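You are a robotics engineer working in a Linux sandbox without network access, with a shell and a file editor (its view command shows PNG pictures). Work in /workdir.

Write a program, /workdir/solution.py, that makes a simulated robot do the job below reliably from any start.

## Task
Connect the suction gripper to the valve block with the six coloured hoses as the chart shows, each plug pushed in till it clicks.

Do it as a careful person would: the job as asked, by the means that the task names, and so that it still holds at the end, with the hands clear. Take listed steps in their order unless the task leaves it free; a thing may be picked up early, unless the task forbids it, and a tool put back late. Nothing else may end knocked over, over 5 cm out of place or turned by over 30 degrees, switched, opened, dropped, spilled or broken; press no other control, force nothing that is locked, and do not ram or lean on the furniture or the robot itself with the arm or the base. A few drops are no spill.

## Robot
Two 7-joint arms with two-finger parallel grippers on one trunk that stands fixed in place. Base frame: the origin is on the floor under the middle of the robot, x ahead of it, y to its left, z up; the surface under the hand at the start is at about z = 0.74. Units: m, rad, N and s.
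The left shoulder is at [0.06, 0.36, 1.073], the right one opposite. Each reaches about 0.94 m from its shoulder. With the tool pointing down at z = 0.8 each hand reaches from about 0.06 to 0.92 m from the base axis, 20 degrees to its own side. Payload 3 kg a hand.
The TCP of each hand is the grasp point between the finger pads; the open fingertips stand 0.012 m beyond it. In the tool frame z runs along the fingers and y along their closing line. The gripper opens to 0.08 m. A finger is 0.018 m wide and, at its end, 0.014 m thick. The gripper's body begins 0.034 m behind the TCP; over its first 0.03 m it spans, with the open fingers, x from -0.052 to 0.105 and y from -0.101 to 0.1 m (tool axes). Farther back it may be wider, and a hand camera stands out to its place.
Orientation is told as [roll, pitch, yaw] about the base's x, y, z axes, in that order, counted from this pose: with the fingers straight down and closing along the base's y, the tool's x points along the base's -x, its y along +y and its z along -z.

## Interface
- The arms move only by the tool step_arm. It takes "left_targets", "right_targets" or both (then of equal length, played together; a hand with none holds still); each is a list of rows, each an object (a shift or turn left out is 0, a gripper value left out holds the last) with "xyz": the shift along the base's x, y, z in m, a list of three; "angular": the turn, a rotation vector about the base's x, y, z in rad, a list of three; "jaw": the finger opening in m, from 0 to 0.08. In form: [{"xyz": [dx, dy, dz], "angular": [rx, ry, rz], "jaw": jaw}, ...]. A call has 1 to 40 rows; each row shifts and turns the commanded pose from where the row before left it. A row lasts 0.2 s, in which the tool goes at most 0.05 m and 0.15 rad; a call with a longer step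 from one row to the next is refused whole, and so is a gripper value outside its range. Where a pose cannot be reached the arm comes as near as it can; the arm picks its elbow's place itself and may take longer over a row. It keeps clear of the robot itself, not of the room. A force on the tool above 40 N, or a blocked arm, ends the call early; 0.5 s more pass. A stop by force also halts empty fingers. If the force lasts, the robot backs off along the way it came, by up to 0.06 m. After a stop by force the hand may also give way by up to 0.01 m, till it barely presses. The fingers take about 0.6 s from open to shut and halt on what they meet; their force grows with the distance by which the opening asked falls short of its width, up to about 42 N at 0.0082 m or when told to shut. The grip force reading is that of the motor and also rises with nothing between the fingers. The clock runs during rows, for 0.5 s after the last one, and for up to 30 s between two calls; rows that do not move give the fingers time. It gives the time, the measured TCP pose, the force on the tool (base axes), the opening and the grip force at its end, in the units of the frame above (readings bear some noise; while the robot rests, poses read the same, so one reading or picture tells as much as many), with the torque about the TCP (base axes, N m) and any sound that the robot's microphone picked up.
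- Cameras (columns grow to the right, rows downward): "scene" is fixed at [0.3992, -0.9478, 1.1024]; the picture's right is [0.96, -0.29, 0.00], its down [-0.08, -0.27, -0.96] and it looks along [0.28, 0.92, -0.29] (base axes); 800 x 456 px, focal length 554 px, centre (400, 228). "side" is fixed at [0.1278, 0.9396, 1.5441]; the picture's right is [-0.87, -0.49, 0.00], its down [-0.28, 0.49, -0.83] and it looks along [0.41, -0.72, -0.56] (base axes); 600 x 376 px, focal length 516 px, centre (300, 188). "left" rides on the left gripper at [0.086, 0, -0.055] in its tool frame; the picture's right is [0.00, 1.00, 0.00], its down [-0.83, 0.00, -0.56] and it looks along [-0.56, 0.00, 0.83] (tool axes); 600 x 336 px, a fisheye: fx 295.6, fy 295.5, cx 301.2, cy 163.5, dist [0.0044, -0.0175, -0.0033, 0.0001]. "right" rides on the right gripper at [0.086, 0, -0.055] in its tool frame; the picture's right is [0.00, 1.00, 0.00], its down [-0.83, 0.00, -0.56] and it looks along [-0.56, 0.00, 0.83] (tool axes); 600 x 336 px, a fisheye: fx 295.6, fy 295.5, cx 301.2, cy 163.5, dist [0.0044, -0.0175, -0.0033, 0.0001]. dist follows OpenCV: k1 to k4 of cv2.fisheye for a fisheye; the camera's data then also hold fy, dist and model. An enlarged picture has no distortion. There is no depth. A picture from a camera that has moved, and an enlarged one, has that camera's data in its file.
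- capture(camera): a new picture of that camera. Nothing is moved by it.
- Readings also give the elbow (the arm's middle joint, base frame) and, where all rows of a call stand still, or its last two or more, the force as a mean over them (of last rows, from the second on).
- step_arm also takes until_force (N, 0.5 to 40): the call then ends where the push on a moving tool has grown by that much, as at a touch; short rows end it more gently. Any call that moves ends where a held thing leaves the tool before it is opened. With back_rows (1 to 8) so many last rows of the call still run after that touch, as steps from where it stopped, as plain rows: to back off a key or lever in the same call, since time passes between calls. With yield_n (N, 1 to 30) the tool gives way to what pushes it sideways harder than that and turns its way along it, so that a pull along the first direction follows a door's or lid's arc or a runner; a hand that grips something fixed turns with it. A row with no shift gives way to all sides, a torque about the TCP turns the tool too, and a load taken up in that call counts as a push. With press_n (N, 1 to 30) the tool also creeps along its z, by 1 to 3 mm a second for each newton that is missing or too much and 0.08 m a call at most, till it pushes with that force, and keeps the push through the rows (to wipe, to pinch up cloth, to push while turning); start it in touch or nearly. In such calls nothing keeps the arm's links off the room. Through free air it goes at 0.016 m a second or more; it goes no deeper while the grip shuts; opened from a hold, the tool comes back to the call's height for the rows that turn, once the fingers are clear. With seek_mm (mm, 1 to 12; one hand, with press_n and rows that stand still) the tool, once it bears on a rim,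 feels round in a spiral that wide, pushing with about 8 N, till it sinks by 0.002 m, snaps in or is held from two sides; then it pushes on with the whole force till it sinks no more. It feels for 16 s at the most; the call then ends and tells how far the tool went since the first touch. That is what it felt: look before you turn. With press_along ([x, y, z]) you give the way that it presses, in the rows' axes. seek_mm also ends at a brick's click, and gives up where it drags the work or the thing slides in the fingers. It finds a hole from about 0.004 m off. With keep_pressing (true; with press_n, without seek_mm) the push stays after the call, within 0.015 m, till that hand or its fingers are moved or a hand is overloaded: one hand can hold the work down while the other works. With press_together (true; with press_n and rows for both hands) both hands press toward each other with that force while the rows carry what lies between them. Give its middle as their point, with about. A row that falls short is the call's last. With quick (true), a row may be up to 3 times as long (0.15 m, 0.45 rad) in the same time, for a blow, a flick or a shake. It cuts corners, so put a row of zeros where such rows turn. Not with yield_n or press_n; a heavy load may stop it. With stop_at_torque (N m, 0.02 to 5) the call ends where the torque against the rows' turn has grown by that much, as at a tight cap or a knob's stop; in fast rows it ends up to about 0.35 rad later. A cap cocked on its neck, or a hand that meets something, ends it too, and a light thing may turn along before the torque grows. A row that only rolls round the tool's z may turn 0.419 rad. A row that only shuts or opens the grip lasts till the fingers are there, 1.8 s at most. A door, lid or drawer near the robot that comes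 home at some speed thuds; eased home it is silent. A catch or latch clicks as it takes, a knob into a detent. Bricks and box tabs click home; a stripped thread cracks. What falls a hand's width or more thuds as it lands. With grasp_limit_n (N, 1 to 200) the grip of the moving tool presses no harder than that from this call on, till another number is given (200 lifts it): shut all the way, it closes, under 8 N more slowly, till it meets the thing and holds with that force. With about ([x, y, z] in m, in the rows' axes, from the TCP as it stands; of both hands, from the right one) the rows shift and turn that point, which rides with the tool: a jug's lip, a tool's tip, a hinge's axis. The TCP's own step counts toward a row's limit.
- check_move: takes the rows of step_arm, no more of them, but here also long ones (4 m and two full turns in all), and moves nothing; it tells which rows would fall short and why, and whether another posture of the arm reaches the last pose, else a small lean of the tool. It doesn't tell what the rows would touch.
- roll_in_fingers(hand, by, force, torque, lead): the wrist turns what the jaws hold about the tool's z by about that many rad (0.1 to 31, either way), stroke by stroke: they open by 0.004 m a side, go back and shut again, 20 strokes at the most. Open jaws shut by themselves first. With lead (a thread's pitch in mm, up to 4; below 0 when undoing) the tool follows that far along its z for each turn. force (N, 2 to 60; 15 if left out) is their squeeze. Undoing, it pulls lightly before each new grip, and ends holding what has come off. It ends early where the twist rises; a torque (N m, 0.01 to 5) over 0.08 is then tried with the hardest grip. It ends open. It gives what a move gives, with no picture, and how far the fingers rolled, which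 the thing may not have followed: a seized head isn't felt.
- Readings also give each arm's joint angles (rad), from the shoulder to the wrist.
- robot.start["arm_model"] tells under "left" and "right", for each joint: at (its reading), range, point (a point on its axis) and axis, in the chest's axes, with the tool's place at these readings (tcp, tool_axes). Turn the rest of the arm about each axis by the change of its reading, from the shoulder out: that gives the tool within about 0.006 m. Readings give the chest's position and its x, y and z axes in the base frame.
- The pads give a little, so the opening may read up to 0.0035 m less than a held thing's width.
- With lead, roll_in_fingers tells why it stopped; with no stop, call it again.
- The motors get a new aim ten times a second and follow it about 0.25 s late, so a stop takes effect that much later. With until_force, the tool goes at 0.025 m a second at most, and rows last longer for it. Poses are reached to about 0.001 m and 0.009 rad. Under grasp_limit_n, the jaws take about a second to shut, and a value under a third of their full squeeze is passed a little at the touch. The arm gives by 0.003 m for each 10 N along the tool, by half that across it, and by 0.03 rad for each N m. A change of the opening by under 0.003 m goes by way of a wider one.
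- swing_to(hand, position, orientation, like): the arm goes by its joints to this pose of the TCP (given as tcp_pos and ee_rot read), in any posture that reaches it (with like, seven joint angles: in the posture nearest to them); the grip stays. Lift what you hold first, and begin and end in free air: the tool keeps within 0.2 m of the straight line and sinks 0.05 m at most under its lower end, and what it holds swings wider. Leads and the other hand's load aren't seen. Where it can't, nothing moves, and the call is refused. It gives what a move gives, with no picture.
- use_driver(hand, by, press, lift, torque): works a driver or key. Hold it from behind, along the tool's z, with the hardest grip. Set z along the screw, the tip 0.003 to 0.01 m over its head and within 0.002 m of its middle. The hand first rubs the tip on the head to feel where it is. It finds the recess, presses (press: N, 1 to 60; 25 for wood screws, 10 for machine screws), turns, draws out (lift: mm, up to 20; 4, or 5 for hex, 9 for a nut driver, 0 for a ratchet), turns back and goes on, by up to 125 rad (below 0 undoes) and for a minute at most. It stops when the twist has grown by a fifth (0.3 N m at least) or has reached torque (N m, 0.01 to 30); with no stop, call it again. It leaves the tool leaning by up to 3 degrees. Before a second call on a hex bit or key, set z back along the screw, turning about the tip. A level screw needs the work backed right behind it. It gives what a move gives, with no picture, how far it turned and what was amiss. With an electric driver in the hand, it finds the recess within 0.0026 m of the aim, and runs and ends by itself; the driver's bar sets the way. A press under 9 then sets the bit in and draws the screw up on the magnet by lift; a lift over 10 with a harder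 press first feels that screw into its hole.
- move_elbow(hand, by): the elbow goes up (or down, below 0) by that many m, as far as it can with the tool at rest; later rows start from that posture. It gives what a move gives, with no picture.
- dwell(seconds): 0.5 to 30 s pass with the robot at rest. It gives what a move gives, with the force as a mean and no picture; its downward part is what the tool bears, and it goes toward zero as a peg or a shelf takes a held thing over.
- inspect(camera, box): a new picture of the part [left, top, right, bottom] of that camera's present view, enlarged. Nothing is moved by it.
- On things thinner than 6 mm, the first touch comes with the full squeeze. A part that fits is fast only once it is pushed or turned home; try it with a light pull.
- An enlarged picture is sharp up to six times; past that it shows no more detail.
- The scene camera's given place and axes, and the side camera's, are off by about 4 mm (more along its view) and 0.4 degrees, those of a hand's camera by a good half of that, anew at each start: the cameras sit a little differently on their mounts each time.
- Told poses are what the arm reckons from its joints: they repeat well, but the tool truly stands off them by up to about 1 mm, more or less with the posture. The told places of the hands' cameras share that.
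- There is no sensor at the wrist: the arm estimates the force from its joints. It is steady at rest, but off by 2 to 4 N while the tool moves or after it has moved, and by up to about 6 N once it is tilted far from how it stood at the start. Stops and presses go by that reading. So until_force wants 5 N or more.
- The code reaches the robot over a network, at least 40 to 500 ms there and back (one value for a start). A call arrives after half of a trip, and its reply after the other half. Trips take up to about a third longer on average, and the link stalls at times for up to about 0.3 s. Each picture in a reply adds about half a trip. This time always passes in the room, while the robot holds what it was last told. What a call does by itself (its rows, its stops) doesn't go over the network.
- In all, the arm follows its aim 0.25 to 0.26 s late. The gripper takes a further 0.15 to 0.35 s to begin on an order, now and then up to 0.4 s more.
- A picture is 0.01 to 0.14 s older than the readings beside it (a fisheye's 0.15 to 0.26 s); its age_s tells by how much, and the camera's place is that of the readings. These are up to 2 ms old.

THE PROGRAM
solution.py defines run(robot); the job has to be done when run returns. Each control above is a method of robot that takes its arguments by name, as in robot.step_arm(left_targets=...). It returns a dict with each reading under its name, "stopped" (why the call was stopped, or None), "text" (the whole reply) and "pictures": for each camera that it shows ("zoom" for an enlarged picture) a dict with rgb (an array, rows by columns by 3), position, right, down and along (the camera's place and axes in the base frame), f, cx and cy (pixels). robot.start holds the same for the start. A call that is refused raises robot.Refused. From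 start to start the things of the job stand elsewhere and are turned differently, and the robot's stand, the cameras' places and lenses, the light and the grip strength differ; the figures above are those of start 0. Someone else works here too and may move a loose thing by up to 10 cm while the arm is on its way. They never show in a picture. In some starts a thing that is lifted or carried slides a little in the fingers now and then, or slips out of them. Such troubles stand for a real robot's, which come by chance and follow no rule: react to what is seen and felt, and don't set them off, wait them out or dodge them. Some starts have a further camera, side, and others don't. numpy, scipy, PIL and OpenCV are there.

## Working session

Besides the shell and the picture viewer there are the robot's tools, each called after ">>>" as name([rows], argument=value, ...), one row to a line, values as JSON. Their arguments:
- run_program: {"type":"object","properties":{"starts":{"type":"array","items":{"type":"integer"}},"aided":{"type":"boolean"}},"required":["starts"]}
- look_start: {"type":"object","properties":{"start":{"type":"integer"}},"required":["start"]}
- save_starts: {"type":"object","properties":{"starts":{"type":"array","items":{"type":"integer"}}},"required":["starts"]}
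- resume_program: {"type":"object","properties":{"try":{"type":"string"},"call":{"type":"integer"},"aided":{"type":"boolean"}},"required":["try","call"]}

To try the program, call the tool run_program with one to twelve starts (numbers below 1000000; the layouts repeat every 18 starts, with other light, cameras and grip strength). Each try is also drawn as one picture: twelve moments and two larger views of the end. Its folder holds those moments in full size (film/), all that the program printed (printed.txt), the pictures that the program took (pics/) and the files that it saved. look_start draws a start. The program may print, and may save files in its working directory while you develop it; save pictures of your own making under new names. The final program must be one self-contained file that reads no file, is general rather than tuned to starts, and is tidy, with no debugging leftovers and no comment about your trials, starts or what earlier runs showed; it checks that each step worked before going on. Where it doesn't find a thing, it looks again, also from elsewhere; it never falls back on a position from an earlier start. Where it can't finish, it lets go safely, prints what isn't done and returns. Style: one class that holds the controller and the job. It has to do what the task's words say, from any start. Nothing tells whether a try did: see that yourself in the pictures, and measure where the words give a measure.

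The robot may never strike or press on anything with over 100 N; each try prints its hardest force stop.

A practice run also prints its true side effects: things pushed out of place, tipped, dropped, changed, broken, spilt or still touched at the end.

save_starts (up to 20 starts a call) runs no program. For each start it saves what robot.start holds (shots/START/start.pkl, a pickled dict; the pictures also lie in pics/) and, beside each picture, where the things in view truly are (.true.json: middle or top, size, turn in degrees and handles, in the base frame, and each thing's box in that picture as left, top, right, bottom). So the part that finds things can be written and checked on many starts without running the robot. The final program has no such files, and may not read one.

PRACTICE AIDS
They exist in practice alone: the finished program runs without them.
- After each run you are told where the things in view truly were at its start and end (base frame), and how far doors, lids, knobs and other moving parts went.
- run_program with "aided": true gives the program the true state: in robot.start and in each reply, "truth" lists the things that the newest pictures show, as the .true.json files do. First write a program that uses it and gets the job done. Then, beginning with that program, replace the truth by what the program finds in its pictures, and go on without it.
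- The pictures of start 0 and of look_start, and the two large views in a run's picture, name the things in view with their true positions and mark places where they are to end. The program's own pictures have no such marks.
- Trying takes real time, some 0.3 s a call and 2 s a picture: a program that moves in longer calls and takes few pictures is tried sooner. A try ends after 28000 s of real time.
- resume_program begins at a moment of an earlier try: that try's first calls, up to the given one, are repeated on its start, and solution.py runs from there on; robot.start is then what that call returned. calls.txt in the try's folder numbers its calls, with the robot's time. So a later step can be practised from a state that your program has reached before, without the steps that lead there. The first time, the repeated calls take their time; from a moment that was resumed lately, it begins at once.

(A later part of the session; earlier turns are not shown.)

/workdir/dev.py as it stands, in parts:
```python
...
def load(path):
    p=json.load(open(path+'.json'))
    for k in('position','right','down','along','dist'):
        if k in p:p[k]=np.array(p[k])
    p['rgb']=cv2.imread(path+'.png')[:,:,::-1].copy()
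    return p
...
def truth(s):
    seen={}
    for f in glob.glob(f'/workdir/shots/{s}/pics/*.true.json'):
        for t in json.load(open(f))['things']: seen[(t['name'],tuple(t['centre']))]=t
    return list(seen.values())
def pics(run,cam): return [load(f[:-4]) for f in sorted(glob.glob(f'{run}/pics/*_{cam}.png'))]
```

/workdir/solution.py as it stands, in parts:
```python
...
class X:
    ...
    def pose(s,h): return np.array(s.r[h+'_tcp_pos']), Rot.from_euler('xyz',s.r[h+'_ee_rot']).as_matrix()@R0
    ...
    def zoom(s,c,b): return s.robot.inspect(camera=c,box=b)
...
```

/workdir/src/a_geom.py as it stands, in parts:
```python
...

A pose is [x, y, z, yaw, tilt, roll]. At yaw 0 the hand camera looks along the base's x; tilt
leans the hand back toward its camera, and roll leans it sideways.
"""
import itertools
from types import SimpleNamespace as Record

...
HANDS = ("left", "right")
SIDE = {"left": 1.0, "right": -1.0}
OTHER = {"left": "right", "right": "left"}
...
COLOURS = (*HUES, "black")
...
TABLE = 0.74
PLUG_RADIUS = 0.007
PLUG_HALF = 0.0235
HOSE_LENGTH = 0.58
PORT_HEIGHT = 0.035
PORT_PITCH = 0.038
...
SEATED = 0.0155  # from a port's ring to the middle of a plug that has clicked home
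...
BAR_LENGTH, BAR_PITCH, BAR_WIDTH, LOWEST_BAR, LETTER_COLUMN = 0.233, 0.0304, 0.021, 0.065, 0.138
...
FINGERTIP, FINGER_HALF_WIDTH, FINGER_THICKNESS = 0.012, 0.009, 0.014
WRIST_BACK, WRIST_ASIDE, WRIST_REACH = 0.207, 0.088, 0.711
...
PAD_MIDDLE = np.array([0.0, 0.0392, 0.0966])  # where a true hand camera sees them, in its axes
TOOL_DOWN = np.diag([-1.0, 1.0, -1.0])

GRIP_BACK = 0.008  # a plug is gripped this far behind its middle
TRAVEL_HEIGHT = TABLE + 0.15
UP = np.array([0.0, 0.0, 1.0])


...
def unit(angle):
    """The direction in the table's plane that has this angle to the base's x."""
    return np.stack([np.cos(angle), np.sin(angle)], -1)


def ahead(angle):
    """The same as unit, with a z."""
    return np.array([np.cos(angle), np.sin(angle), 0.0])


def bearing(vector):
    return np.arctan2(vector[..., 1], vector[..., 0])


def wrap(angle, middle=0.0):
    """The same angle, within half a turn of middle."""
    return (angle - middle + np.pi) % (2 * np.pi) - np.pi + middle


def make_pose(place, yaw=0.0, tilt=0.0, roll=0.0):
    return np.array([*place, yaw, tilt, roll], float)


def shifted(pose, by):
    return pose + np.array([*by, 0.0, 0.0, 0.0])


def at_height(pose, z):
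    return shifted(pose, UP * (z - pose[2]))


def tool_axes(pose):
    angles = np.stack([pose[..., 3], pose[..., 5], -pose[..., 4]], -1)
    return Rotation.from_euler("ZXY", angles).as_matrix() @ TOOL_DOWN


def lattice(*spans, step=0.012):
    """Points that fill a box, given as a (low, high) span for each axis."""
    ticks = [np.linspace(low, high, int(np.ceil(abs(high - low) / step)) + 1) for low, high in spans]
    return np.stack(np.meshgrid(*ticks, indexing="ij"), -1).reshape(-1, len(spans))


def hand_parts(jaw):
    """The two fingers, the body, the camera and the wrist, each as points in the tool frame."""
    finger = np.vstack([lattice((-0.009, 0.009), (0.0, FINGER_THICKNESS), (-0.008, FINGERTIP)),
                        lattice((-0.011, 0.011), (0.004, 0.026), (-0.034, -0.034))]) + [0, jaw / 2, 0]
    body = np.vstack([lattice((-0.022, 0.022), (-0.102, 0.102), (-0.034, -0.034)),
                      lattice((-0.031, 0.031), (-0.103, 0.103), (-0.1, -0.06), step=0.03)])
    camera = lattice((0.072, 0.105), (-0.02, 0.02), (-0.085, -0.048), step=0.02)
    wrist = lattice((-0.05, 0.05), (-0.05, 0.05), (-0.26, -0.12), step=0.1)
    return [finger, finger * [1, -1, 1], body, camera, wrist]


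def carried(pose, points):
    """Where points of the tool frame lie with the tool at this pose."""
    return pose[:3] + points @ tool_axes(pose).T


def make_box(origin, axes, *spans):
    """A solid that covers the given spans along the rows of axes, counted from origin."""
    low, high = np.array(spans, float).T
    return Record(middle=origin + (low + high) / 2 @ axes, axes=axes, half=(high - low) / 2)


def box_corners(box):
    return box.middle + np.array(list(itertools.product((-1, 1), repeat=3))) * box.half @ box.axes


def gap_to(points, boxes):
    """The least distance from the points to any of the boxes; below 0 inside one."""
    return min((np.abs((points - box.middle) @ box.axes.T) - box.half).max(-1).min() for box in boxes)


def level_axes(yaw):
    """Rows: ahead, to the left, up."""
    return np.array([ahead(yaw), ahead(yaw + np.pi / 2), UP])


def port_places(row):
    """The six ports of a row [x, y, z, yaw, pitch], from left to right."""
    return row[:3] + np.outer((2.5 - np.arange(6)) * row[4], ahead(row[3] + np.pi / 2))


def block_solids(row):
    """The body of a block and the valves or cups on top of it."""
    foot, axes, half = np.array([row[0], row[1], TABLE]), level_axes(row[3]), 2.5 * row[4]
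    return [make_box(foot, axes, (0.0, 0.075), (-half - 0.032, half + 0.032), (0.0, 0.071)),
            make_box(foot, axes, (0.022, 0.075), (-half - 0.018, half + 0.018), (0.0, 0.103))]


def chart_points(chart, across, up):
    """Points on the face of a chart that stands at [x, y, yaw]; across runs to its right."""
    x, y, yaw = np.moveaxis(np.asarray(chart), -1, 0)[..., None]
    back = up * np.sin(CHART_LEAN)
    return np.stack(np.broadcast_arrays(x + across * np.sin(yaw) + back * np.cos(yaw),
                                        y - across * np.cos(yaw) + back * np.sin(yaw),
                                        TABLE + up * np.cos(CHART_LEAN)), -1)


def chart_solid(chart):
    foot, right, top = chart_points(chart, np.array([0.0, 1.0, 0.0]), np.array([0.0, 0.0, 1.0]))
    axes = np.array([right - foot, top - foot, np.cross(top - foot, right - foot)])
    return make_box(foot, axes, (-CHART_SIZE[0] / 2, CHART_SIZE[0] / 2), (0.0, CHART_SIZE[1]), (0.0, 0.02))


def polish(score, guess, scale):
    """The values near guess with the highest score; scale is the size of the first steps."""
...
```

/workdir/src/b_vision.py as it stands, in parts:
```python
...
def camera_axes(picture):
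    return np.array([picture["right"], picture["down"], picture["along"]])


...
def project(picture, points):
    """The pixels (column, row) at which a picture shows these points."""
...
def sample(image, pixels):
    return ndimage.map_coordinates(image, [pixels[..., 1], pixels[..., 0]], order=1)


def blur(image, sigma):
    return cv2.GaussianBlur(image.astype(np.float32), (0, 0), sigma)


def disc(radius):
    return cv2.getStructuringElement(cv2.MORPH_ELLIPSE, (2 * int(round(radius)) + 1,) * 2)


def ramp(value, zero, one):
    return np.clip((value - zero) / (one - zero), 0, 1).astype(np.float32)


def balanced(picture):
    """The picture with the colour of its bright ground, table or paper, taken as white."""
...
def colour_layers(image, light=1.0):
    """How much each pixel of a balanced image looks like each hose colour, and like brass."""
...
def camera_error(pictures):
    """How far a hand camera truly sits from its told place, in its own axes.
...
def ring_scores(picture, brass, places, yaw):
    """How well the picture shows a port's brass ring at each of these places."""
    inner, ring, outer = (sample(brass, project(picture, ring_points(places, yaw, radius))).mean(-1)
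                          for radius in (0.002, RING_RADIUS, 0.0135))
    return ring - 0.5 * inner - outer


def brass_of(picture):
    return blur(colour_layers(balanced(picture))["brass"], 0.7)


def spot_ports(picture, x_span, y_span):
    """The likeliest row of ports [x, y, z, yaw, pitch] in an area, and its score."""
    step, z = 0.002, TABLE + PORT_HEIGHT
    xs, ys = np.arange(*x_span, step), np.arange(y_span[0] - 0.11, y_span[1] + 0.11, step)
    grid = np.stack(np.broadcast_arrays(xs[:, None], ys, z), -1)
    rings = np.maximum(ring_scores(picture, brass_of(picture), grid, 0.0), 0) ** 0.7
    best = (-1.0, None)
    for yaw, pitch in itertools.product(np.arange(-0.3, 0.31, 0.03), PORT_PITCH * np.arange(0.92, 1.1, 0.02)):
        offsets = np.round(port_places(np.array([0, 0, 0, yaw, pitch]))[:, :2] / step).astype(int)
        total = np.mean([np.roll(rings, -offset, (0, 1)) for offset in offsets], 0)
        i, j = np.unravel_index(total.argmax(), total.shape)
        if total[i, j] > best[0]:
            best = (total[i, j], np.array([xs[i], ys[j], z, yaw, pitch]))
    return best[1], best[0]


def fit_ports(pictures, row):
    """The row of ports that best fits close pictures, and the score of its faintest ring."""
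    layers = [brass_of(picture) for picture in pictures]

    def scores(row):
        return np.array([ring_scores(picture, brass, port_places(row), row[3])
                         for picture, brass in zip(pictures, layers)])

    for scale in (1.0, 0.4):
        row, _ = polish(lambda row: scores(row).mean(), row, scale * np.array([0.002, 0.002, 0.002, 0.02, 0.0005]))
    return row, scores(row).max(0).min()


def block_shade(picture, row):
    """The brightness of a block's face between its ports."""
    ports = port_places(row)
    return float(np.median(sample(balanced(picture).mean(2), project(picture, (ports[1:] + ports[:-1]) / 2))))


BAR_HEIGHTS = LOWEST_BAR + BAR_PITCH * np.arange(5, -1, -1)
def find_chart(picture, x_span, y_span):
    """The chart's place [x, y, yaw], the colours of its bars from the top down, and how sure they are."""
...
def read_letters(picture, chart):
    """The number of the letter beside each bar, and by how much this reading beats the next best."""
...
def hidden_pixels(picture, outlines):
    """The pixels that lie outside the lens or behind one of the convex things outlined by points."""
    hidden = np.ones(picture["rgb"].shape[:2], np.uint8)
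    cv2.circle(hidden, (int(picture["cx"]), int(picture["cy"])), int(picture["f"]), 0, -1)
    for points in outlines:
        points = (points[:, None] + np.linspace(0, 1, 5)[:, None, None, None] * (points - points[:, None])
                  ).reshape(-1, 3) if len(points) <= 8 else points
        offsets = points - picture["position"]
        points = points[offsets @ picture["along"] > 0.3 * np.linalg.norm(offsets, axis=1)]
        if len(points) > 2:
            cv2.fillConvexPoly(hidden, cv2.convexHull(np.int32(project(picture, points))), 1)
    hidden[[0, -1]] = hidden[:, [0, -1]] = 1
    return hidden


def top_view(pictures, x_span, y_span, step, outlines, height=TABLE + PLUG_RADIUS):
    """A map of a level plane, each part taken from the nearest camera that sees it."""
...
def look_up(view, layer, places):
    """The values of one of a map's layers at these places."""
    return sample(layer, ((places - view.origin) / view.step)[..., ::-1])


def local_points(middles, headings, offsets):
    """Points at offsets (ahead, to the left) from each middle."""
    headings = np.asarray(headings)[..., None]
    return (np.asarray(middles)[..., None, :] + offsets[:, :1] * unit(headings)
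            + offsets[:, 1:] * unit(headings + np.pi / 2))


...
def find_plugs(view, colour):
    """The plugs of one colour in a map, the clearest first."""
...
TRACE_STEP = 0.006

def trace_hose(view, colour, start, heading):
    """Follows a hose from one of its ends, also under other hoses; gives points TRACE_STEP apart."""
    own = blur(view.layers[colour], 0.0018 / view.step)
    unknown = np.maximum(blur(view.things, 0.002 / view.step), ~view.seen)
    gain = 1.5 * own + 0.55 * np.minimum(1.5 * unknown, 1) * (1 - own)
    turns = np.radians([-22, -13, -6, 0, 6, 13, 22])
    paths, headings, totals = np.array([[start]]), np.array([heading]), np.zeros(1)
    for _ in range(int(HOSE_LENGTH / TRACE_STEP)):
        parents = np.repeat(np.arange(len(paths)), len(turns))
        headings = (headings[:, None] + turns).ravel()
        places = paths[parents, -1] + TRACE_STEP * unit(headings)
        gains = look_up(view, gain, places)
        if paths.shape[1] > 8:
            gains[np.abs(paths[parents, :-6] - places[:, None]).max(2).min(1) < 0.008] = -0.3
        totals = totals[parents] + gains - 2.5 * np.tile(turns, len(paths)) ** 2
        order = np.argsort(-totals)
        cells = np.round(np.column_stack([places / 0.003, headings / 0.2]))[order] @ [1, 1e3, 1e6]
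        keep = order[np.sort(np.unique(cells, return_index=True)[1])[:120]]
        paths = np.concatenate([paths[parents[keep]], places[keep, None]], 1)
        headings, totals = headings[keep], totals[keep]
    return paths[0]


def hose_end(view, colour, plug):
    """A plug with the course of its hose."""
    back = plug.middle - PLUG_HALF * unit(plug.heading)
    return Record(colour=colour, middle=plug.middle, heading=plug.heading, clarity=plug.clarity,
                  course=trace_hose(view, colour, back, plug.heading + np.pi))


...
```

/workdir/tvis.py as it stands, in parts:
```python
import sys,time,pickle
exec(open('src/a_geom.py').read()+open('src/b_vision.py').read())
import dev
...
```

View /workdir/v/a.png

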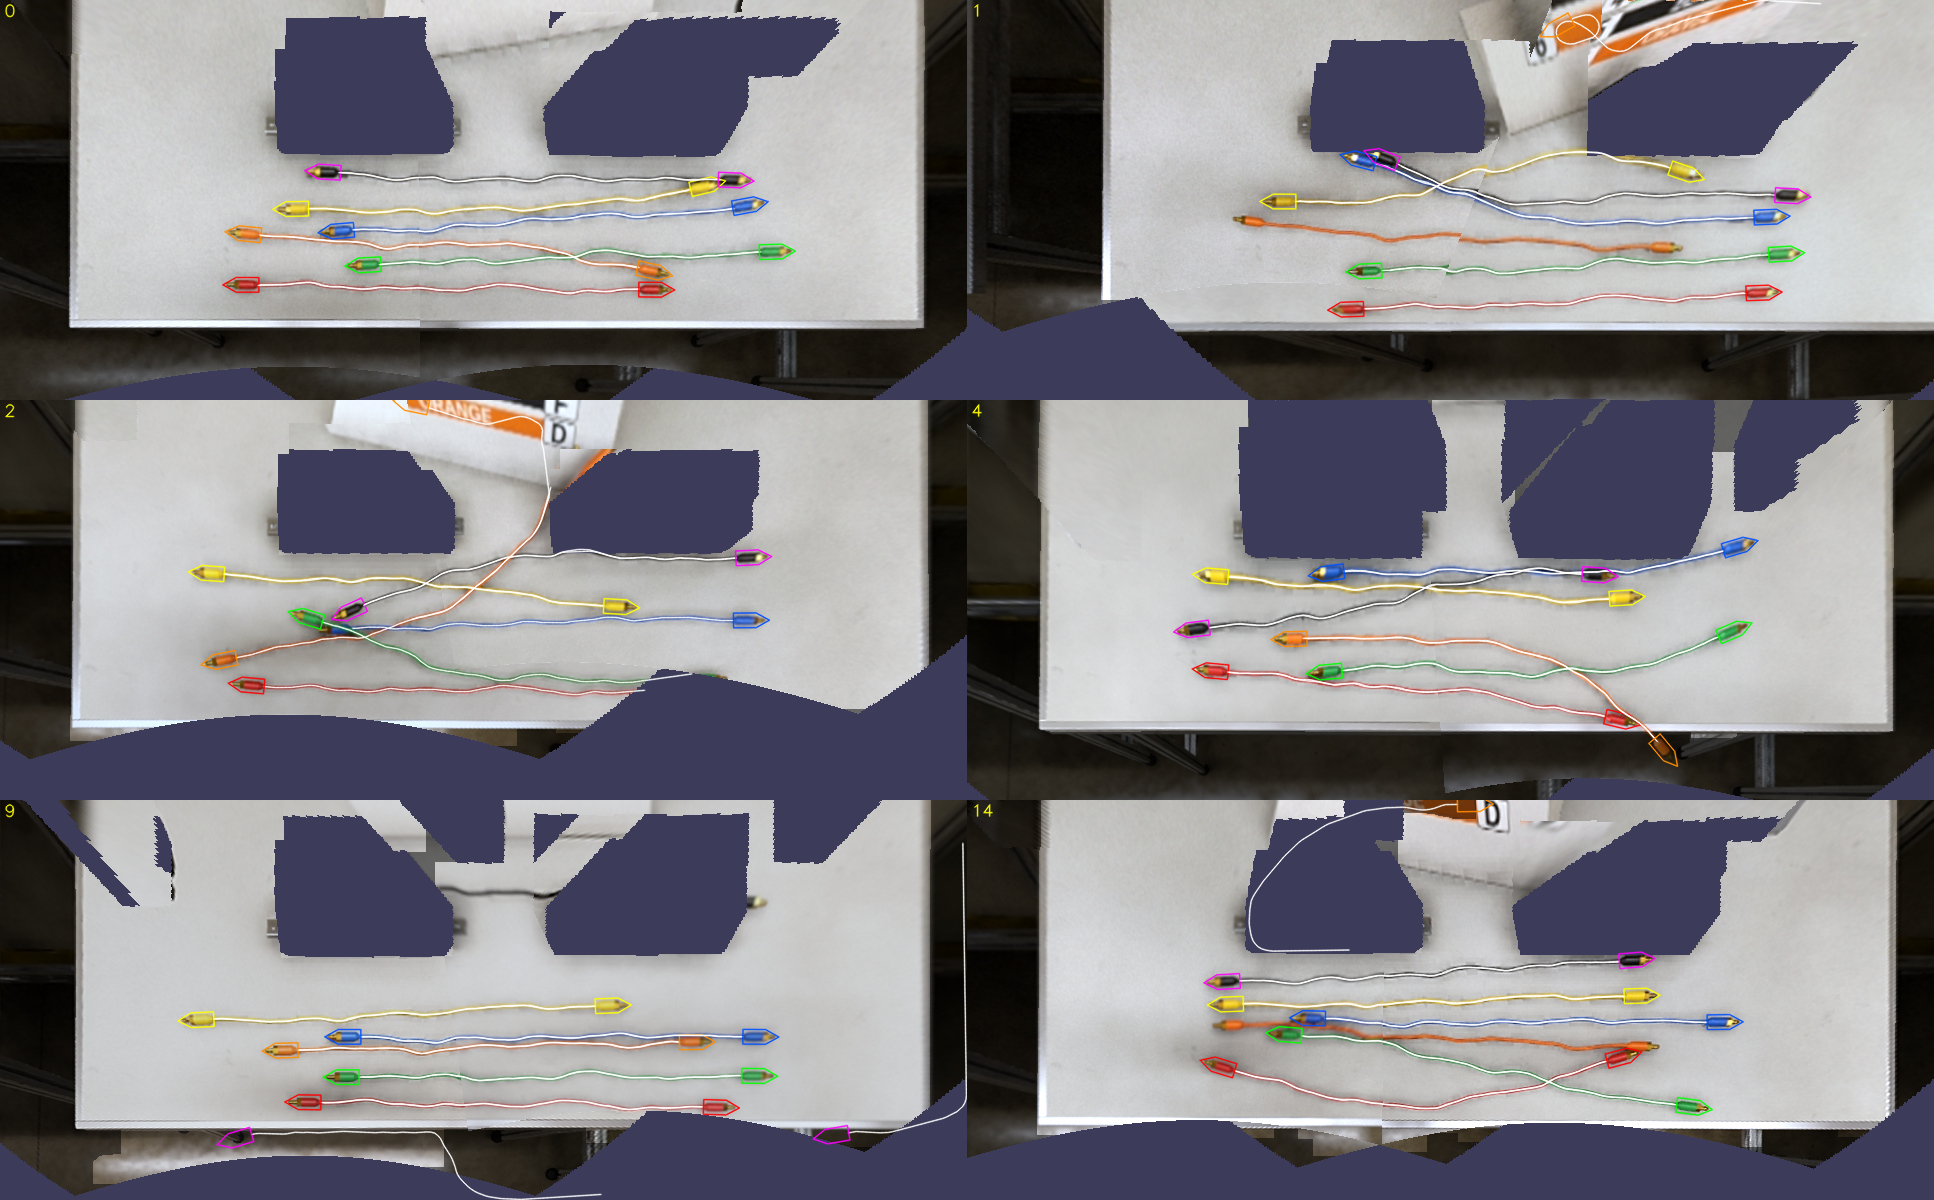

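```bash
cd /workdir
cat solution.py | head -50; ls runs/005_start0/pics | tr '\n' ' '; python - <<'E'
import dev,numpy as np
for s in range(18):
    T=dev.truth(s)
    print(s,[round(t['centre'][2],4) for t in T if 'plug' in t['name']][:3],[(t['name'][:12],np.round(t['centre'],3).tolist()) for t in T if 'plug' not in t['name'] and 'hose' not in t['name']][:3])
E
```

```text
import numpy as np, time
from scipy.spatial.transform import Rotation as Rot
R0=np.diag([-1.,1,-1])
def ori(yaw=0,tilt=0,roll=0):
    return Rot.from_euler('ZXY',[yaw,roll,-tilt]).as_matrix()@R0
class X:
    def __init__(s,robot):
        s.robot=robot; s.r=robot.start; s.cmd={h:s.pose(h) for h in('left','right')}; s.f=open('log.txt','w')
    def pose(s,h): return np.array(s.r[h+'_tcp_pos']), Rot.from_euler('xyz',s.r[h+'_ee_rot']).as_matrix()@R0
    def log(s,tag,h):
        r=s.r
        extra=[l for l in r['text'].split('\n') if not l.startswith(('left','right','chest','clock'))]
        print(tag,r['clock'],h[0],r[h+'_tcp_pos'],r[h+'_ee_rot'],'F',r[h+'_force'],'T',r[h+'_ft_torque'],'w',r[h+'_width'],r[h+'_grip_force'],r['stopped'],extra,file=s.f,flush=True)
    def step(s,tag,**kw):
        t=time.time(); s.r=s.robot.step_arm(**kw)
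        for h in('left','right'):
            if h+'_targets' in kw:
                p,R=s.cmd[h]
                for row in kw[h+'_targets']:
                    p=p+row.get('xyz',[0,0,0]); R=Rot.from_rotvec(row.get('angular',[0,0,0])).as_matrix()@R
                s.cmd[h]=(p,R)
                if s.r['stopped'] or 'press_n' in kw or np.linalg.norm(p-s.pose(h)[0])>0.012: s.cmd[h]=s.pose(h)
                s.log('%s(%.1f)'%(tag,time.time()-t),h)
    def move(s,tag,speed=0.04,kw={},**tg):
        n=1; d={}
        for h,t in tg.items():
            p,R=t[:2]
            p0,Ra=s.cmd[h]
            dp=np.array(p)-p0; w=Rot.from_matrix(R@Ra.T).as_rotvec()
            n=max(n,int(np.ceil(max(np.linalg.norm(dp)/speed,np.linalg.norm(w)/0.12)))); d[h]=dp,w,({'jaw':t[2]} if len(t)>2 else {})
        s.step(tag,**{h+'_targets':[{'xyz':list(dp/n),'angular':list(w/n),**j}]*n for h,(dp,w,j) in d.items()},**kw)
    def cap(s,c): return s.robot.capture(camera=c)
    def zoom(s,c,b): return s.robot.inspect(camera=c,box=b)
def run(robot):
    x=X(robot); t0=time.time()
    x.move('survey',left=([0.54,0.25,1.03],ori(0,-0.1)),right=([0.54,-0.27,1.03],ori(0,-0.1)))
    x.cap('left');x.cap('right')
    x.move('blocks',left=([0.66,0.17,0.90],ori(0,0.1)),right=([0.66,-0.25,0.90],ori(0,0.1)))
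    x.cap('left');x.cap('right')
    x.move('chart',left=([0.62,0.22,1.0],ori(0,0.45)),right=([0.62,-0.12,1.0],ori(0,0.45)))
    x.cap('left');x.cap('right')
    print(round(t0%10000),round(time.time()%10000))
000_left.json 000_left.png 000_right.json 000_right.png 000_scene.json 000_scene.png 000_side.json 000_side.png 002_left.json 002_left.png 003_right.json 003_right.png 005_left.json 005_left.png 006_right.json 006_right.png 009_left.json 009_left.png 010_right.json 010_right.png 0 [0.747, 0.747, 0.747] []
1 [0.747, 0.747, 0.747] []
2 [0.747, 0.747, 0.747] []
3 [0.747, 0.747, 0.747] []
4 [0.747, 0.747, 0.747] []
5 [0.747, 0.747, 0.747] []
6 [0.747, 0.747, 0.747] []
7 [0.747, 0.747, 0.747] []
8 [0.747, 0.747, 0.747] []
9 [0.747, 0.747, 0.747] []
10 [0.747, 0.747, 0.747] []
11 [0.747, 0.747, 0.747] []
12 [0.747, 0.747, 0.747] []
13 [0.747, 0.747, 0.747] []
14 [0.747, 0.747, 0.747] []
15 [0.747, 0.747, 0.747] []
16 [0.747, 0.747, 0.747] []
17 [0.747, 0.747, 0.747] []
```

```bash
cd /workdir; python - <<'E'
import re
s=open('src/a_geom.py').read()
s=s.replace('''A pose is [x, y, z, yaw, tilt, roll]. At yaw 0 the hand camera looks along the base's x; tilt
leans the hand back toward its camera, and roll leans it sideways.''','''A pose is [x, y, z, yaw, tilt]. At yaw 0 the hand camera looks along the base's x, and tilt
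leans the hand back toward its camera.''')
s=s.replace('''def make_pose(place, yaw=0.0, tilt=0.0, roll=0.0):
    return np.array([*place, yaw, tilt, roll], float)''','''def make_pose(place, yaw=0.0, tilt=0.0):
    return np.array([*place, yaw, tilt], float)''')
s=s.replace("np.array([*by, 0.0, 0.0, 0.0])","np.array([*by, 0.0, 0.0])")
s=s.replace('''    angles = np.stack([pose[..., 3], pose[..., 5], -pose[..., 4]], -1)
    return Rotation.from_euler("ZXY", angles).as_matrix() @ TOOL_DOWN''','''    return Rotation.from_euler("ZY", pose[..., 3:] * [1, -1]).as_matrix() @ TOOL_DOWN''')
open('src/a_geom.py','w').write(s)
E
cat > tvis2.py <<'E'
import sys,time,pickle
exec(open('src/a_geom.py').read()+open('src/b_vision.py').read())
import dev
np.set_printoptions(precision=4,suppress=True)
for s in range(9):
    for h in HANDS:
        P=dev.pics(f'runs/005_start{s}',h)
        err=camera_error(P)
        row0,sc=spot_ports(P[1],(0.68,0.95),sorted((0,SIDE[h]*0.45)))
        r1,c1=fit_ports(P[1:],row0)
        for p in P: p['position']=p['position']+err@camera_axes(p)
        r2,c2=fit_ports(P[1:],row0)
        t=time.time()
        chart,cols,sure=find_chart(P[3],(0.8,1.05),(-0.4,0.3))
        print(s,h[0],(err*1e3).round(1),r1[:3],r2,'%.2f'%c2,'sh %.2f'%block_shade(P[2],r2),chart.round(3),''.join(c[0] if c!='black' else 'k' for c in cols),'%.2f %.1fs'%(sure,time.time()-t))
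E
python tvis2.py
```

```text
0 l [-0.1 -1.7  1. ] [0.7668 0.1561 0.7861] [0.7663 0.1561 0.7833 0.0055 0.037 ] 0.49 sh 0.56 [ 0.943 -0.077  0.152] brygko 0.74 0.4s
0 r [-2.2  1.   0.2] [ 0.7779 -0.2518  0.7722] [ 0.7785 -0.2539  0.773   0.0013  0.0385] 0.88 sh 0.10 [ 0.965 -0.075  0.194] brygko 0.80 0.4s
1 l [-2.  -1.5 -2. ] [0.7756 0.0571 0.7749] [ 0.7737  0.0547  0.7747 -0.0028  0.0379] 0.72 sh 0.52 [ 0.89 -0.32  0.33] brygko 0.82 0.4s
1 r [1.1 0.4 0.6] [ 0.7696 -0.3578  0.7781] [ 0.7702 -0.3566  0.778   0.0039  0.0377] 0.81 sh 0.10 [ 0.888 -0.313  0.329] brygko 0.48 0.4s
2 l [0.9 1.2 1.3] [0.768  0.1538 0.781 ] [0.7692 0.1548 0.7813 0.0007 0.0372] 0.74 sh 0.63 [ 0.92  -0.005 -0.25 ] brygko 0.80 0.4s
2 r [1.6 0.7 0.4] [ 0.7718 -0.2566  0.7776] [ 0.7724 -0.2549  0.7779  0.0027  0.0378] 0.99 sh 0.11 [ 0.92   0.003 -0.198] brygko 0.64 0.4s
3 l [-0.3  0.4 -0.5] [0.7738 0.1561 0.7763] [ 0.7739  0.1558  0.7767 -0.0014  0.038 ] 0.92 sh 0.60 [ 0.945 -0.082  0.103] brygko 0.52 0.3s
3 r [-0.6 -1.2  5.7] [ 0.7692 -0.253   0.7816] [ 0.7727 -0.2535  0.7763 -0.      0.0379] 0.99 sh 0.11 [ 0.943 -0.07   0.141] brygko 0.82 0.4s
4 l [-0.9 -0.5 -0. ] [0.7709 0.1558 0.7774] [ 0.7705  0.1549  0.7771 -0.0035  0.0377] 0.85 sh 0.61 [ 1.016 -0.053  0.003] brygko 0.69 0.3s
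4 r [-0.8  1.6  3.6] [ 0.7697 -0.2528  0.7765] [ 0.773  -0.2535  0.7754 -0.0028  0.038 ] 0.97 sh 0.10 [ 1.021 -0.044  0.045] brygko 0.85 0.4s
5 l [-0.9 -2.4 -4.7] [0.7759 0.1558 0.7758] [0.7702 0.1551 0.7781 0.003  0.0376] 0.67 sh 0.59 [ 0.913 -0.072 -0.191] brygko 0.33 0.3s
5 r [-0.7 -1.8  1.7] [ 0.7717 -0.256   0.7795] [ 0.772  -0.2567  0.7767 -0.0007  0.038 ] 0.96 sh 0.10 [ 0.914 -0.066 -0.155] brygko 0.77 0.4s
6 l [ 2.2  2.2 -2.5] [0.7711 0.1519 0.7752] [ 0.7716  0.1541  0.7779 -0.0005  0.0377] 0.96 sh 0.59 [ 0.921 -0.018 -0.152] brygko 0.75 0.4s
6 r [-0.7 -0.2  0.2] [ 0.7728 -0.2539  0.7775] [ 0.7727 -0.2546  0.7772  0.0015  0.0379] 0.97 sh 0.08 [ 0.925 -0.015 -0.125] brygko 0.83 0.3s
7 l [ 0.1  1.5 -2.7] [0.8178 0.2022 0.7778] [ 0.8185  0.2023  0.7798 -0.0054  0.0375] 0.86 sh 0.61 [ 0.985  0.095 -0.12 ] brygko 0.54 0.3s
7 r [-0.6  2.2  0.9] [ 0.8184 -0.2046  0.7762] [ 0.8205 -0.2053  0.7772  0.0041  0.0378] 0.87 sh 0.11 [ 0.979  0.098 -0.045] brygko 0.42 0.4s
8 l [0.2 0.9 2.6] [0.7713 0.1537 0.7764] [ 0.7733  0.1541  0.7756 -0.0047  0.0379] 0.84 sh 0.60 [ 0.918 -0.146  0.086] brygko 0.56 0.4s
8 r [ 0.6  0.1 -0.9] [ 0.7725 -0.2572  0.7779] [ 0.7718 -0.2567  0.7786  0.0069  0.0378] 0.99 sh 0.10 [ 0.924 -0.139  0.108] brygko 0.78 0.4s
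```

```bash
cd /workdir; python - <<'E'
import pickle
st=pickle.load(open('shots/7/start.pkl','rb'))
print([k for k in st]); print({k:st[k] for k in st if 'chest' in k}); print(st['arm_model']['left'] if 0 else {k:(v if k!='joints' else v[:2]) for k,v in st['arm_model']['left'].items()} if isinstance(st['arm_model']['left'],dict) else st['arm_model']['left'][:2])
print({k:(v if k!='rgb' else v.shape) for k,v in st['pictures']['left'].items()})
print(set(tuple(pickle.load(open(f'shots/{s}/start.pkl','rb')).get('chest position',[0])) for s in range(36)))
E
grep -h -i "heard\|stopp" runs/00[34]*/log.txt | cut -c1-420 | head -8
```

```text
['stopped', 'text', 'clock', 'left_tcp_pos', 'left_ee_rot', 'left_force', 'left_ft_torque', 'left_width', 'left_grip_force', 'left_joint angles', 'left_elbow', 'right_tcp_pos', 'right_ee_rot', 'right_force', 'right_ft_torque', 'right_width', 'right_grip_force', 'right_joint angles', 'right_elbow', 'chest position', 'chest axes', 'pictures', 'arm_model']
{'chest position': [0.0001, 0.0, 1.073], 'chest axes': [[1.0, -0.0004, 0.0], [0.0004, 1.0, 0.0], [0.0, 0.0, 1.0]]}
{'at': [0.05637, -0.16511, -0.0377, 2.23263, -0.00698, 1.07425, 0.02199], 'range': [[-2.86234, 2.86234], [-1.72788, 1.72788], [-2.86234, 2.86234], [0.10472, 3.03687], [-2.86234, 2.86234], [-0.57596, 3.12414], [-3.64774, 2.07694]], 'point': [[0.06, 0.36, 0.0], [0.06, 0.36, 0.0], [0.0081, 0.3629, 0.3117], [0.0895, 0.3614, 0.3253], [0.4663, 0.3535, 0.2148], [0.4663, 0.3535, 0.2148], [0.5543, 0.3515, 0.1077]], 'axis': [[0.0, 0.0, -1.0], [0.0563, 0.9984, 0.0], [0.1642, -0.0093, -0.9864], [0.0192, 0.9998, -0.0062], [-0.8789, 0.0199, 0.4766], [0.0225, 0.9997, -0.0001], [0.0002, 0.0001, 1.0]], 'slides': [False, False, False, False, False, False, False], 'tcp': [0.5542, 0.3515, 0.0077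], 'tool_axes': [[-1.0, 0.0006, 0.0002], [0.0006, 1.0, -0.0001], [-0.0002, -0.0001, -1.0]]}
{'position': array([0.4684, 0.3511, 1.1348]), 'right': array([ 0.0013,  1.    , -0.0011]), 'down': array([ 8.266e-01, -5.000e-04,  5.628e-01]), 'along': array([ 0.5628, -0.0016, -0.8266]), 'f': 295.6, 'cx': 301.2, 'cy': 163.5, 'fy': 295.5, 'dist': array([ 0.0044, -0.0175, -0.0033,  0.0001]), 'model': 'fisheye', 'age_s': 0.178, 'rgb': (336, 600, 3)}
{(0.0, 0.0, 1.073), (-0.0, 0.0001, 1.0728), (-0.0001, 0.0, 1.0729), (-0.0, -0.0001, 1.073), (0.0001, 0.0, 1.0731), (-0.0, 0.0, 1.0729), (-0.0002, 0.0001, 1.0731), (-0.0001, -0.0, 1.0733), (0.0001, 0.0001, 1.0729), (-0.0001, -0.0001, 1.0729), (0.0001, -0.0, 1.073), (0.0, -0.0, 1.0728), (-0.0002, 0.0001, 1.073), (-0.0001, 0.0001, 1.0731), (0.0002, 0.0001, 1.0731), (0.0, 0.0, 1.0732), (0.0, 0.0001, 1.073), (0.0001, -0.0, 1.0729), (0.0001, -0.0001, 1.073), (-0.0001, 0.0001, 1.073), (-0.0001, -0.0001, 1.0732), (0.0, 0.0001, 1.0729), (0.0001, 0.0002, 1.073), (0.0001, -0.0, 1.0728), (0.0001, 0.0001, 1.0731), (0.0001, -0.0001, 1.0729)}
camtouch0.45(3.8) 7.4 l [0.6807, 0.5201, 0.7551] [-0.003, -0.445, 0.004] F [2.1, 0.1, 0.2] T [-0.19, 0.41, 0.02] w 0.0 20.3 stopped in row 10 (left hand): the force on the tool changed by as much as was asked; the commanded pose now lies on the row's line, as far along as the tool got ["stopped in row 10 (left hand): the force on the tool changed by as much as was asked; the commanded pose now lies on the row's line,
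camtouch0.7(3.0) 12.6 l [0.6794, 0.5202, 0.764] [0.007, -0.698, -0.003] F [2.2, -0.4, 0.6] T [0.03, 0.43, 0.14] w 0.0 20.6 stopped in row 9 (left hand): the force on the tool changed by as much as was asked; the commanded pose now lies on the row's line, as far along as the tool got ["stopped in row 9 (left hand): the force on the tool changed by as much as was asked; the commanded pose now lies on the row's line, as
tiptouch(2.2) 16.7 l [0.6802, 0.5206, 0.7545] [-0.005, -0.263, -0.004] F [1.4, 0.6, 0.2] T [-0.25, 0.32, 0.03] w 0.0299 0.1 stopped in row 6 (left hand): the force on the tool passed its limit at 40 N (the readings are from after the stop); the commanded pose is now the measured one ['stops so far: 1, the hardest at 40 N', 'stopped in row 6 (left hand): the force on the tool passed its limit at 40 N (the readings are
tiptouch0(2.8) 20.8 l [0.6803, 0.5198, 0.7526] [0.0, -0.002, -0.003] F [1.1, -0.2, 0.5] T [-0.1, 0.16, -0.14] w 0.0299 0.1 stopped in row 6 (left hand): the force on the tool changed by as much as was asked; the commanded pose now lies on the row's line, as far along as the tool got ['stops so far: 1, the hardest at 40 N', "stopped in row 6 (left hand): the force on the tool changed by as much as was asked; the comma
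backtouch(2.3) 25.8 l [0.7567, 0.3601, 0.7644] [0.0, -0.004, -0.003] F [1.0, 0.3, 0.6] T [-0.2, 0.23, 0.01] w 0.0 33.0 stopped in row 8 (left hand): the force on the tool changed by as much as was asked; the commanded pose now lies on the row's line, as far along as the tool got ['stops so far: 1, the hardest at 40 N', "stopped in row 8 (left hand): the force on the tool changed by as much as was asked; the commanded
sidetouch(2.4) 31.7 l [0.8, 0.3807, 0.7641] [-0.002, 0.003, 0.009] F [1.2, 1.9, -0.2] T [-0.21, 0.28, 0.01] w 0.0 31.9 stopped in row 6 (left hand): the force on the tool changed by as much as was asked; the commanded pose now lies on the row's line, as far along as the tool got ['stops so far: 1, the hardest at 40 N', "stopped in row 6 (left hand): the force on the tool changed by as much as was asked; the commanded
seek(20.1) 72.5 l [0.7545, 0.2125, 0.7831] [0.01, -0.232, -0.01] F [1.3, 0.3, -0.5] T [-0.19, 0.29, 0.05] w 0.0124 41.8 stopped in row 3 (left hand): it sank and bears again, or is held from two sides; the commanded pose is now the measured one ['the left tool went since the first touch: [0.013, -0.0055, 0.0008]', 'heard: snap', 'stops so far: 1, the hardest at 40 N', 'stopped in row 3 (left hand): it sank and bears 
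heard: snap
```

```bash
cd /workdir; python - <<'E'
s=open('src/a_geom.py').read()
a=s.index('def port_places'); b=s.index('def chart_points')
s=s[:a]+'''def port_places(row):
    """The six ports of a row that has its middle at [x, y, yaw], from left to right."""
    return [row[0], row[1], TABLE + PORT_HEIGHT] + np.outer(PORT_PITCH * (2.5 - np.arange(6)), ahead(row[2] + np.pi / 2))


def block_solids(row):
    """The body of a block, the valves or cups on top of it, and its feet."""
    foot, axes = np.array([row[0], row[1], TABLE]), level_axes(row[2])
    return [make_box(foot, axes, (0.0, 0.075), (-0.127, 0.127), (0.0, 0.071)),
            make_box(foot, axes, (0.022, 0.075), (-0.113, 0.113), (0.0, 0.103)),
            make_box(foot, axes, (0.02, 0.06), (-0.147, 0.147), (0.0, 0.012))]


'''+s[b:]
s=s.replace('''GRIP_BACK = 0.008  # a plug is gripped this far behind its middle
''','''GRIP_BACK = 0.008  # a plug is gripped this far behind its middle
HOVER = 0.06  # the last look before a grip is taken from this far above it
STANDOFF = 0.02  # a plug is pushed in from this far before its seat
''').replace('''TRAVEL_HEIGHT = TABLE + 0.15
''','''TRAVEL_HEIGHT = TABLE + 0.15
SURVEY_HEIGHT = TABLE + 0.295
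''').replace('''PLUG_HALF = 0.0235
''','''PLUG_HALF = 0.0235
HOSE_RADIUS = 0.0025
''')
s=s.replace('''def hand_parts(jaw):''','''@functools.lru_cache
def hand_parts(jaw):''').replace('import itertools\n','import functools\nimport itertools\n')
s=s.replace('''def make_box(''','''def hand_points(pose, jaw=0.03):
    return carried(pose, np.vstack(hand_parts(round(jaw, 3))))


def hands_apart(poses):
    """Whether the left hand lies wholly to the left of the right one."""
    return len(poses) < 2 or hand_points(poses["left"])[:, 1].min() > hand_points(poses["right"])[:, 1].max() + 0.04


def make_box(''')
open('src/a_geom.py','w').write(s)

s=open('src/b_vision.py').read()
a=s.index('def spot_ports'); b=s.index('def block_shade')
s=s[:a]+'''def spot_ports(picture, x_span, y_span):
    """The likeliest row of ports in an area."""
    step = 0.002
    xs, ys = np.arange(*x_span, step), np.arange(y_span[0] - 0.11, y_span[1] + 0.11, step)
    grid = np.stack(np.broadcast_arrays(xs[:, None], ys, TABLE + PORT_HEIGHT), -1)
    rings = np.maximum(ring_scores(picture, brass_of(picture), grid, 0.0), 0) ** 0.7
    yaws = np.arange(-0.3, 0.31, 0.03)
    totals = np.array([sum(np.roll(rings, -offset, (0, 1))
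                           for offset in np.round(port_places([0, 0, yaw])[:, :2] / step).astype(int)) for yaw in yaws])
    k, i, j = np.unravel_index(totals.argmax(), totals.shape)
    return np.array([xs[i], ys[j], yaws[k]])


def fit_ports(picture, row):
    """The row of ports that best fits a close picture, and the score of its faintest ring."""
    brass = brass_of(picture)

    def scores(row):
        return ring_scores(picture, brass, port_places(row), row[2])

    guesses = row + lattice((-0.01, 0.01), (-0.008, 0.008), (0.0, 0.0), step=0.002)
    row = max(guesses, key=lambda row: scores(row).mean())
    row, _ = polish(lambda row: scores(row).mean(), row, np.array([0.001, 0.001, 0.01]))
    return row, scores(row).min()


def port_colours(picture, row, out):
    """How much of each colour a picture shows so far out from each port of a row."""
    layers = colour_layers(balanced(picture))
    spots = lattice((-out - 0.002, -out + 0.002), (-0.002, 0.002), (0.006, 0.006), step=0.002) @ level_axes(row[2])
    pixels = project(picture, port_places(row)[:, None] + spots)
    return {colour: sample(layers[colour], pixels).mean(1) for colour in COLOURS}


'''+s[b:]
s=s.replace('''    hidden[[0, -1]] = hidden[:, [0, -1]] = 1
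    return hidden''','''    hidden[[0, -1]] = hidden[:, [0, -1]] = 1
    return cv2.dilate(hidden, disc(2))''')
a=s.index('def hose_end')
s=s[:a]+'''def support(view, colour, course):
    """The share of a course that shows the hose, of as much as is in sight."""
    own = look_up(view, cv2.dilate(view.layers[colour], disc(0.002 / view.step)), course)
    return own.sum() / (look_up(view, view.seen.astype(np.float32), course).sum() + 3)


def hose_end(view, colour, plug, length=HOSE_LENGTH):
    """A plug with the course of its hose."""
    course = trace_hose(view, colour, plug.middle - PLUG_HALF * unit(plug.heading), plug.heading + np.pi, length)
    return Record(colour=colour, plug=plug, course=course, slack=PLUG_HALF, place=plug.middle,
                  trust=plug.clarity + support(view, colour, course[:35]))


def far_end(colour, course):
    """The end that a hose with this course has, when its plug cannot be made out."""
    return Record(colour=colour, plug=None, course=course[::-1], slack=PLUG_HALF, place=course[-1], trust=0.0)


def find_ends(view, colour):
    """The ends of one hose that a map shows, the clearest first."""
    ends = [hose_end(view, colour, plug) for plug in find_plugs(view, colour)[:4]]
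    return sorted((end for end in ends if end.trust > 1.6), key=lambda end: -end.trust)[:2]


def stretch_near(view, colour, place, heading, slack):
    """The stretch of hose near a place where it heads for a plug that is slack away, or None."""
    offsets = lattice((-0.012, 0.012), (0.0, 0.0), step=0.004)
    shifts = lattice((0.024, 0.024), (-0.035, 0.035), step=0.001)
    starts = local_points(place, heading, shifts)
    turns = np.linspace(-0.6, 0.6, 9)[:, None]
    own = look_up(view, blur(view.layers[colour], 0.0012 / view.step), local_points(starts, heading + turns, offsets))
    scores = own.mean(-1) - 3 * np.abs(shifts[:, 1])
    turn, start = np.unravel_index(scores.argmax(), scores.shape)
    if scores.max() < 0.35:
        return None
    course = trace_hose(view, colour, starts[start], heading + turns[turn, 0] + np.pi, 0.06)
    return Record(colour=colour, plug=None, course=course, slack=slack - 0.024, place=place, trust=0.0)


def lying_on(view, end):
    """The colours of the hoses that lie on top of this one."""
    course = ndimage.zoom(end.course, (4, 1), order=1)
    hidden = course[look_up(view, view.layers[end.colour], course) < 0.3]
    return {colour for colour in COLOURS if colour != end.colour
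            and (look_up(view, view.layers[colour], hidden) > 0.7).any()}


def side_room(view, middles, headings, radius):
    """The free room to the left and to the right of a hose or plug, where the fingers would go."""
    across = np.arange(0.001 + 2.5 * view.step, 0.031, 0.001)
    rooms = []
    for side in (1, -1):
        offsets = np.stack(np.meshgrid(np.linspace(-0.011, 0.011, 12), side * (radius + across)), -1)
        things = look_up(view, view.things, local_points(middles, headings, offsets.reshape(-1, 2)))
        blocked = things.reshape(len(middles), len(across), -1).max(-1) > 0.55
        rooms.append(np.where(blocked, across, across[-1]).min(1))
    return np.transpose(rooms)


'''
s=s.replace('def trace_hose(view, colour, start, heading):','def trace_hose(view, colour, start, heading, length):').replace('range(int(HOSE_LENGTH / TRACE_STEP))','range(int(length / TRACE_STEP))')
s=s.replace('''    return paths[0]
''','''    return smooth(paths[0])
''').replace('''def trace_hose(''','''def smooth(course):
    padded = np.pad(course, ((4, 4), (0, 0)), "reflect", reflect_type="odd")
    return ndimage.gaussian_filter1d(padded, 1.2, axis=0)[4:-4]


def trace_hose(''')
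open('src/b_vision.py','w').write(s)
E
cat > src/c_plan.py <<'E'
# ---------------------------------------------------------------------------- grips

def within_reach(site, hand, pose):
    axis = tool_axes(pose)[:, 2]
    arm = pose[:3] - WRIST_BACK * axis - site.shoulders[hand]
    along = arm @ axis
    aside = np.linalg.norm(arm - along * axis) - WRIST_ASIDE
    turn = np.degrees(SIDE[hand] * (pose[3] - bearing(arm)))
    return np.hypot(along, aside) < WRIST_REACH and -195 < turn < 125


def possible(site, hand, pose, jaw=0.03, margin=0.004):
    """Whether a hand reaches a pose and keeps clear of the blocks and the chart there."""
    return within_reach(site, hand, pose) and gap_to(hand_points(pose, jaw), site.solids) > margin


def drawn_in(site, hand, pose):
    """The pose, brought as much nearer to the robot as is needed for it to be possible."""
    nearer = [shifted(pose, [-back, 0, 0]) for back in np.arange(0, 0.3, 0.01)]
    return next((pose for pose in nearer if possible(site, hand, pose, margin=0.01)), nearer[-1])


def touching_height(tilt):
    """The height of the TCP when the fingertips touch the table."""
    return TABLE + FINGERTIP * np.cos(tilt) + FINGER_HALF_WIDTH * abs(np.sin(tilt))


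def seat_pose(site, hand, colour, pose):
    """Where a hand stands when the plug that it took from the table at this pose has clicked home."""
    row = site.rows[hand]
    port = port_places(row)[site.ports[hand][colour]]
    return make_pose(port - (SEATED + GRIP_BACK) * ahead(row[2]) + UP * (pose[2] - TABLE - PLUG_RADIUS), row[2], pose[4])


def ready_pose(site, hand, colour, place, heading, jaw=0.03, margin=0.004):
    """A pose that takes a plug at this place so that it can be pushed in as it is held, or None."""
    yaw = wrap(heading, SIDE[hand] * np.pi / 2)
    for tilt in (0.26, 0.38, 0.15):
        pose = make_pose([*place, touching_height(tilt) + 0.0008], yaw, tilt)
        if possible(site, hand, pose, jaw, margin) and possible(site, hand, seat_pose(site, hand, colour, pose), margin=0):
            return pose
    return None


def carrying_poses(site, hand, place, heading, jaw):
    """The poses that take a hose at this place, with the camera on either side."""
    for yaw in wrap(heading, SIDE[hand] * np.pi / 2) - SIDE[hand] * np.array([0.0, np.pi]):
        poses = (make_pose([*place, touching_height(tilt)], yaw, tilt) for tilt in (0.0, 0.2, -0.2))
        yield from itertools.islice((pose for pose in poses if possible(site, hand, pose, jaw)), 1)


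def grip_sites(view, end):
    """The places on one end of a hose where there is room for the fingers, each with its cost."""
    ahead_of = -np.gradient(end.course, axis=0)
    slacks = end.slack + TRACE_STEP * np.arange(len(end.course))
    usable = (slacks > PLUG_HALF + 0.014) & (slacks < 0.4)
    groups = [(end.course[usable], bearing(ahead_of)[usable], slacks[usable], HOSE_RADIUS)]
    if end.plug:
        place = end.plug.middle - GRIP_BACK * unit(end.plug.heading)
        groups.append((place[None], np.array([end.plug.heading]), [GRIP_BACK], PLUG_RADIUS))
    own = cv2.dilate(view.layers[end.colour], disc(0.0015 / view.step))
    for places, headings, slacks, radius in (group for group in groups if len(group[0])):
        shown = look_up(view, own, local_points(places, headings, lattice((-0.007, 0.007), (0, 0), step=0.004))).min(1)
        on_table = look_up(view, view.table.astype(np.float32),
                           local_points(places, headings, lattice((-0.015, 0.015), (-0.012, 0.012), step=0.03))).min(1)
        spares = side_room(view, places, headings, radius) - FINGER_THICKNESS
        for k in np.flatnonzero((shown > 0.45) & (on_table > 0.5) & (spares.min(1) > -0.006)):
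            gaps = np.clip(spares[k] / 2, 0.0022, 0.006)
            tight = 0.6 * ramp(spares[k], 0.007, 0.002).max() + 4.0 * ramp(spares[k], 0.002, -0.004).max()
            yield Record(place=places[k] + (gaps[0] - gaps[1]) / 2 * unit(headings[k] + np.pi / 2), heading=headings[k],
                         jaw=2 * radius + gaps.sum(), radius=radius, slack=slacks[k], cost=tight + 4 * slacks[k])


def find_grips(site, hand, view, end):
    """The ways in which a hand can take one end of a hose, the best first.

    slack is the length of hose from the fingers to the plug's middle, and heading the way to it.
    With a ready grip the plug can be pushed in; any other only serves to lay the plug elsewhere."""
    grips = []
    for spot in grip_sites(view, end):
        ready = ready_pose(site, hand, end.colour, spot.place, spot.heading, spot.jaw) if spot.radius == PLUG_RADIUS else None
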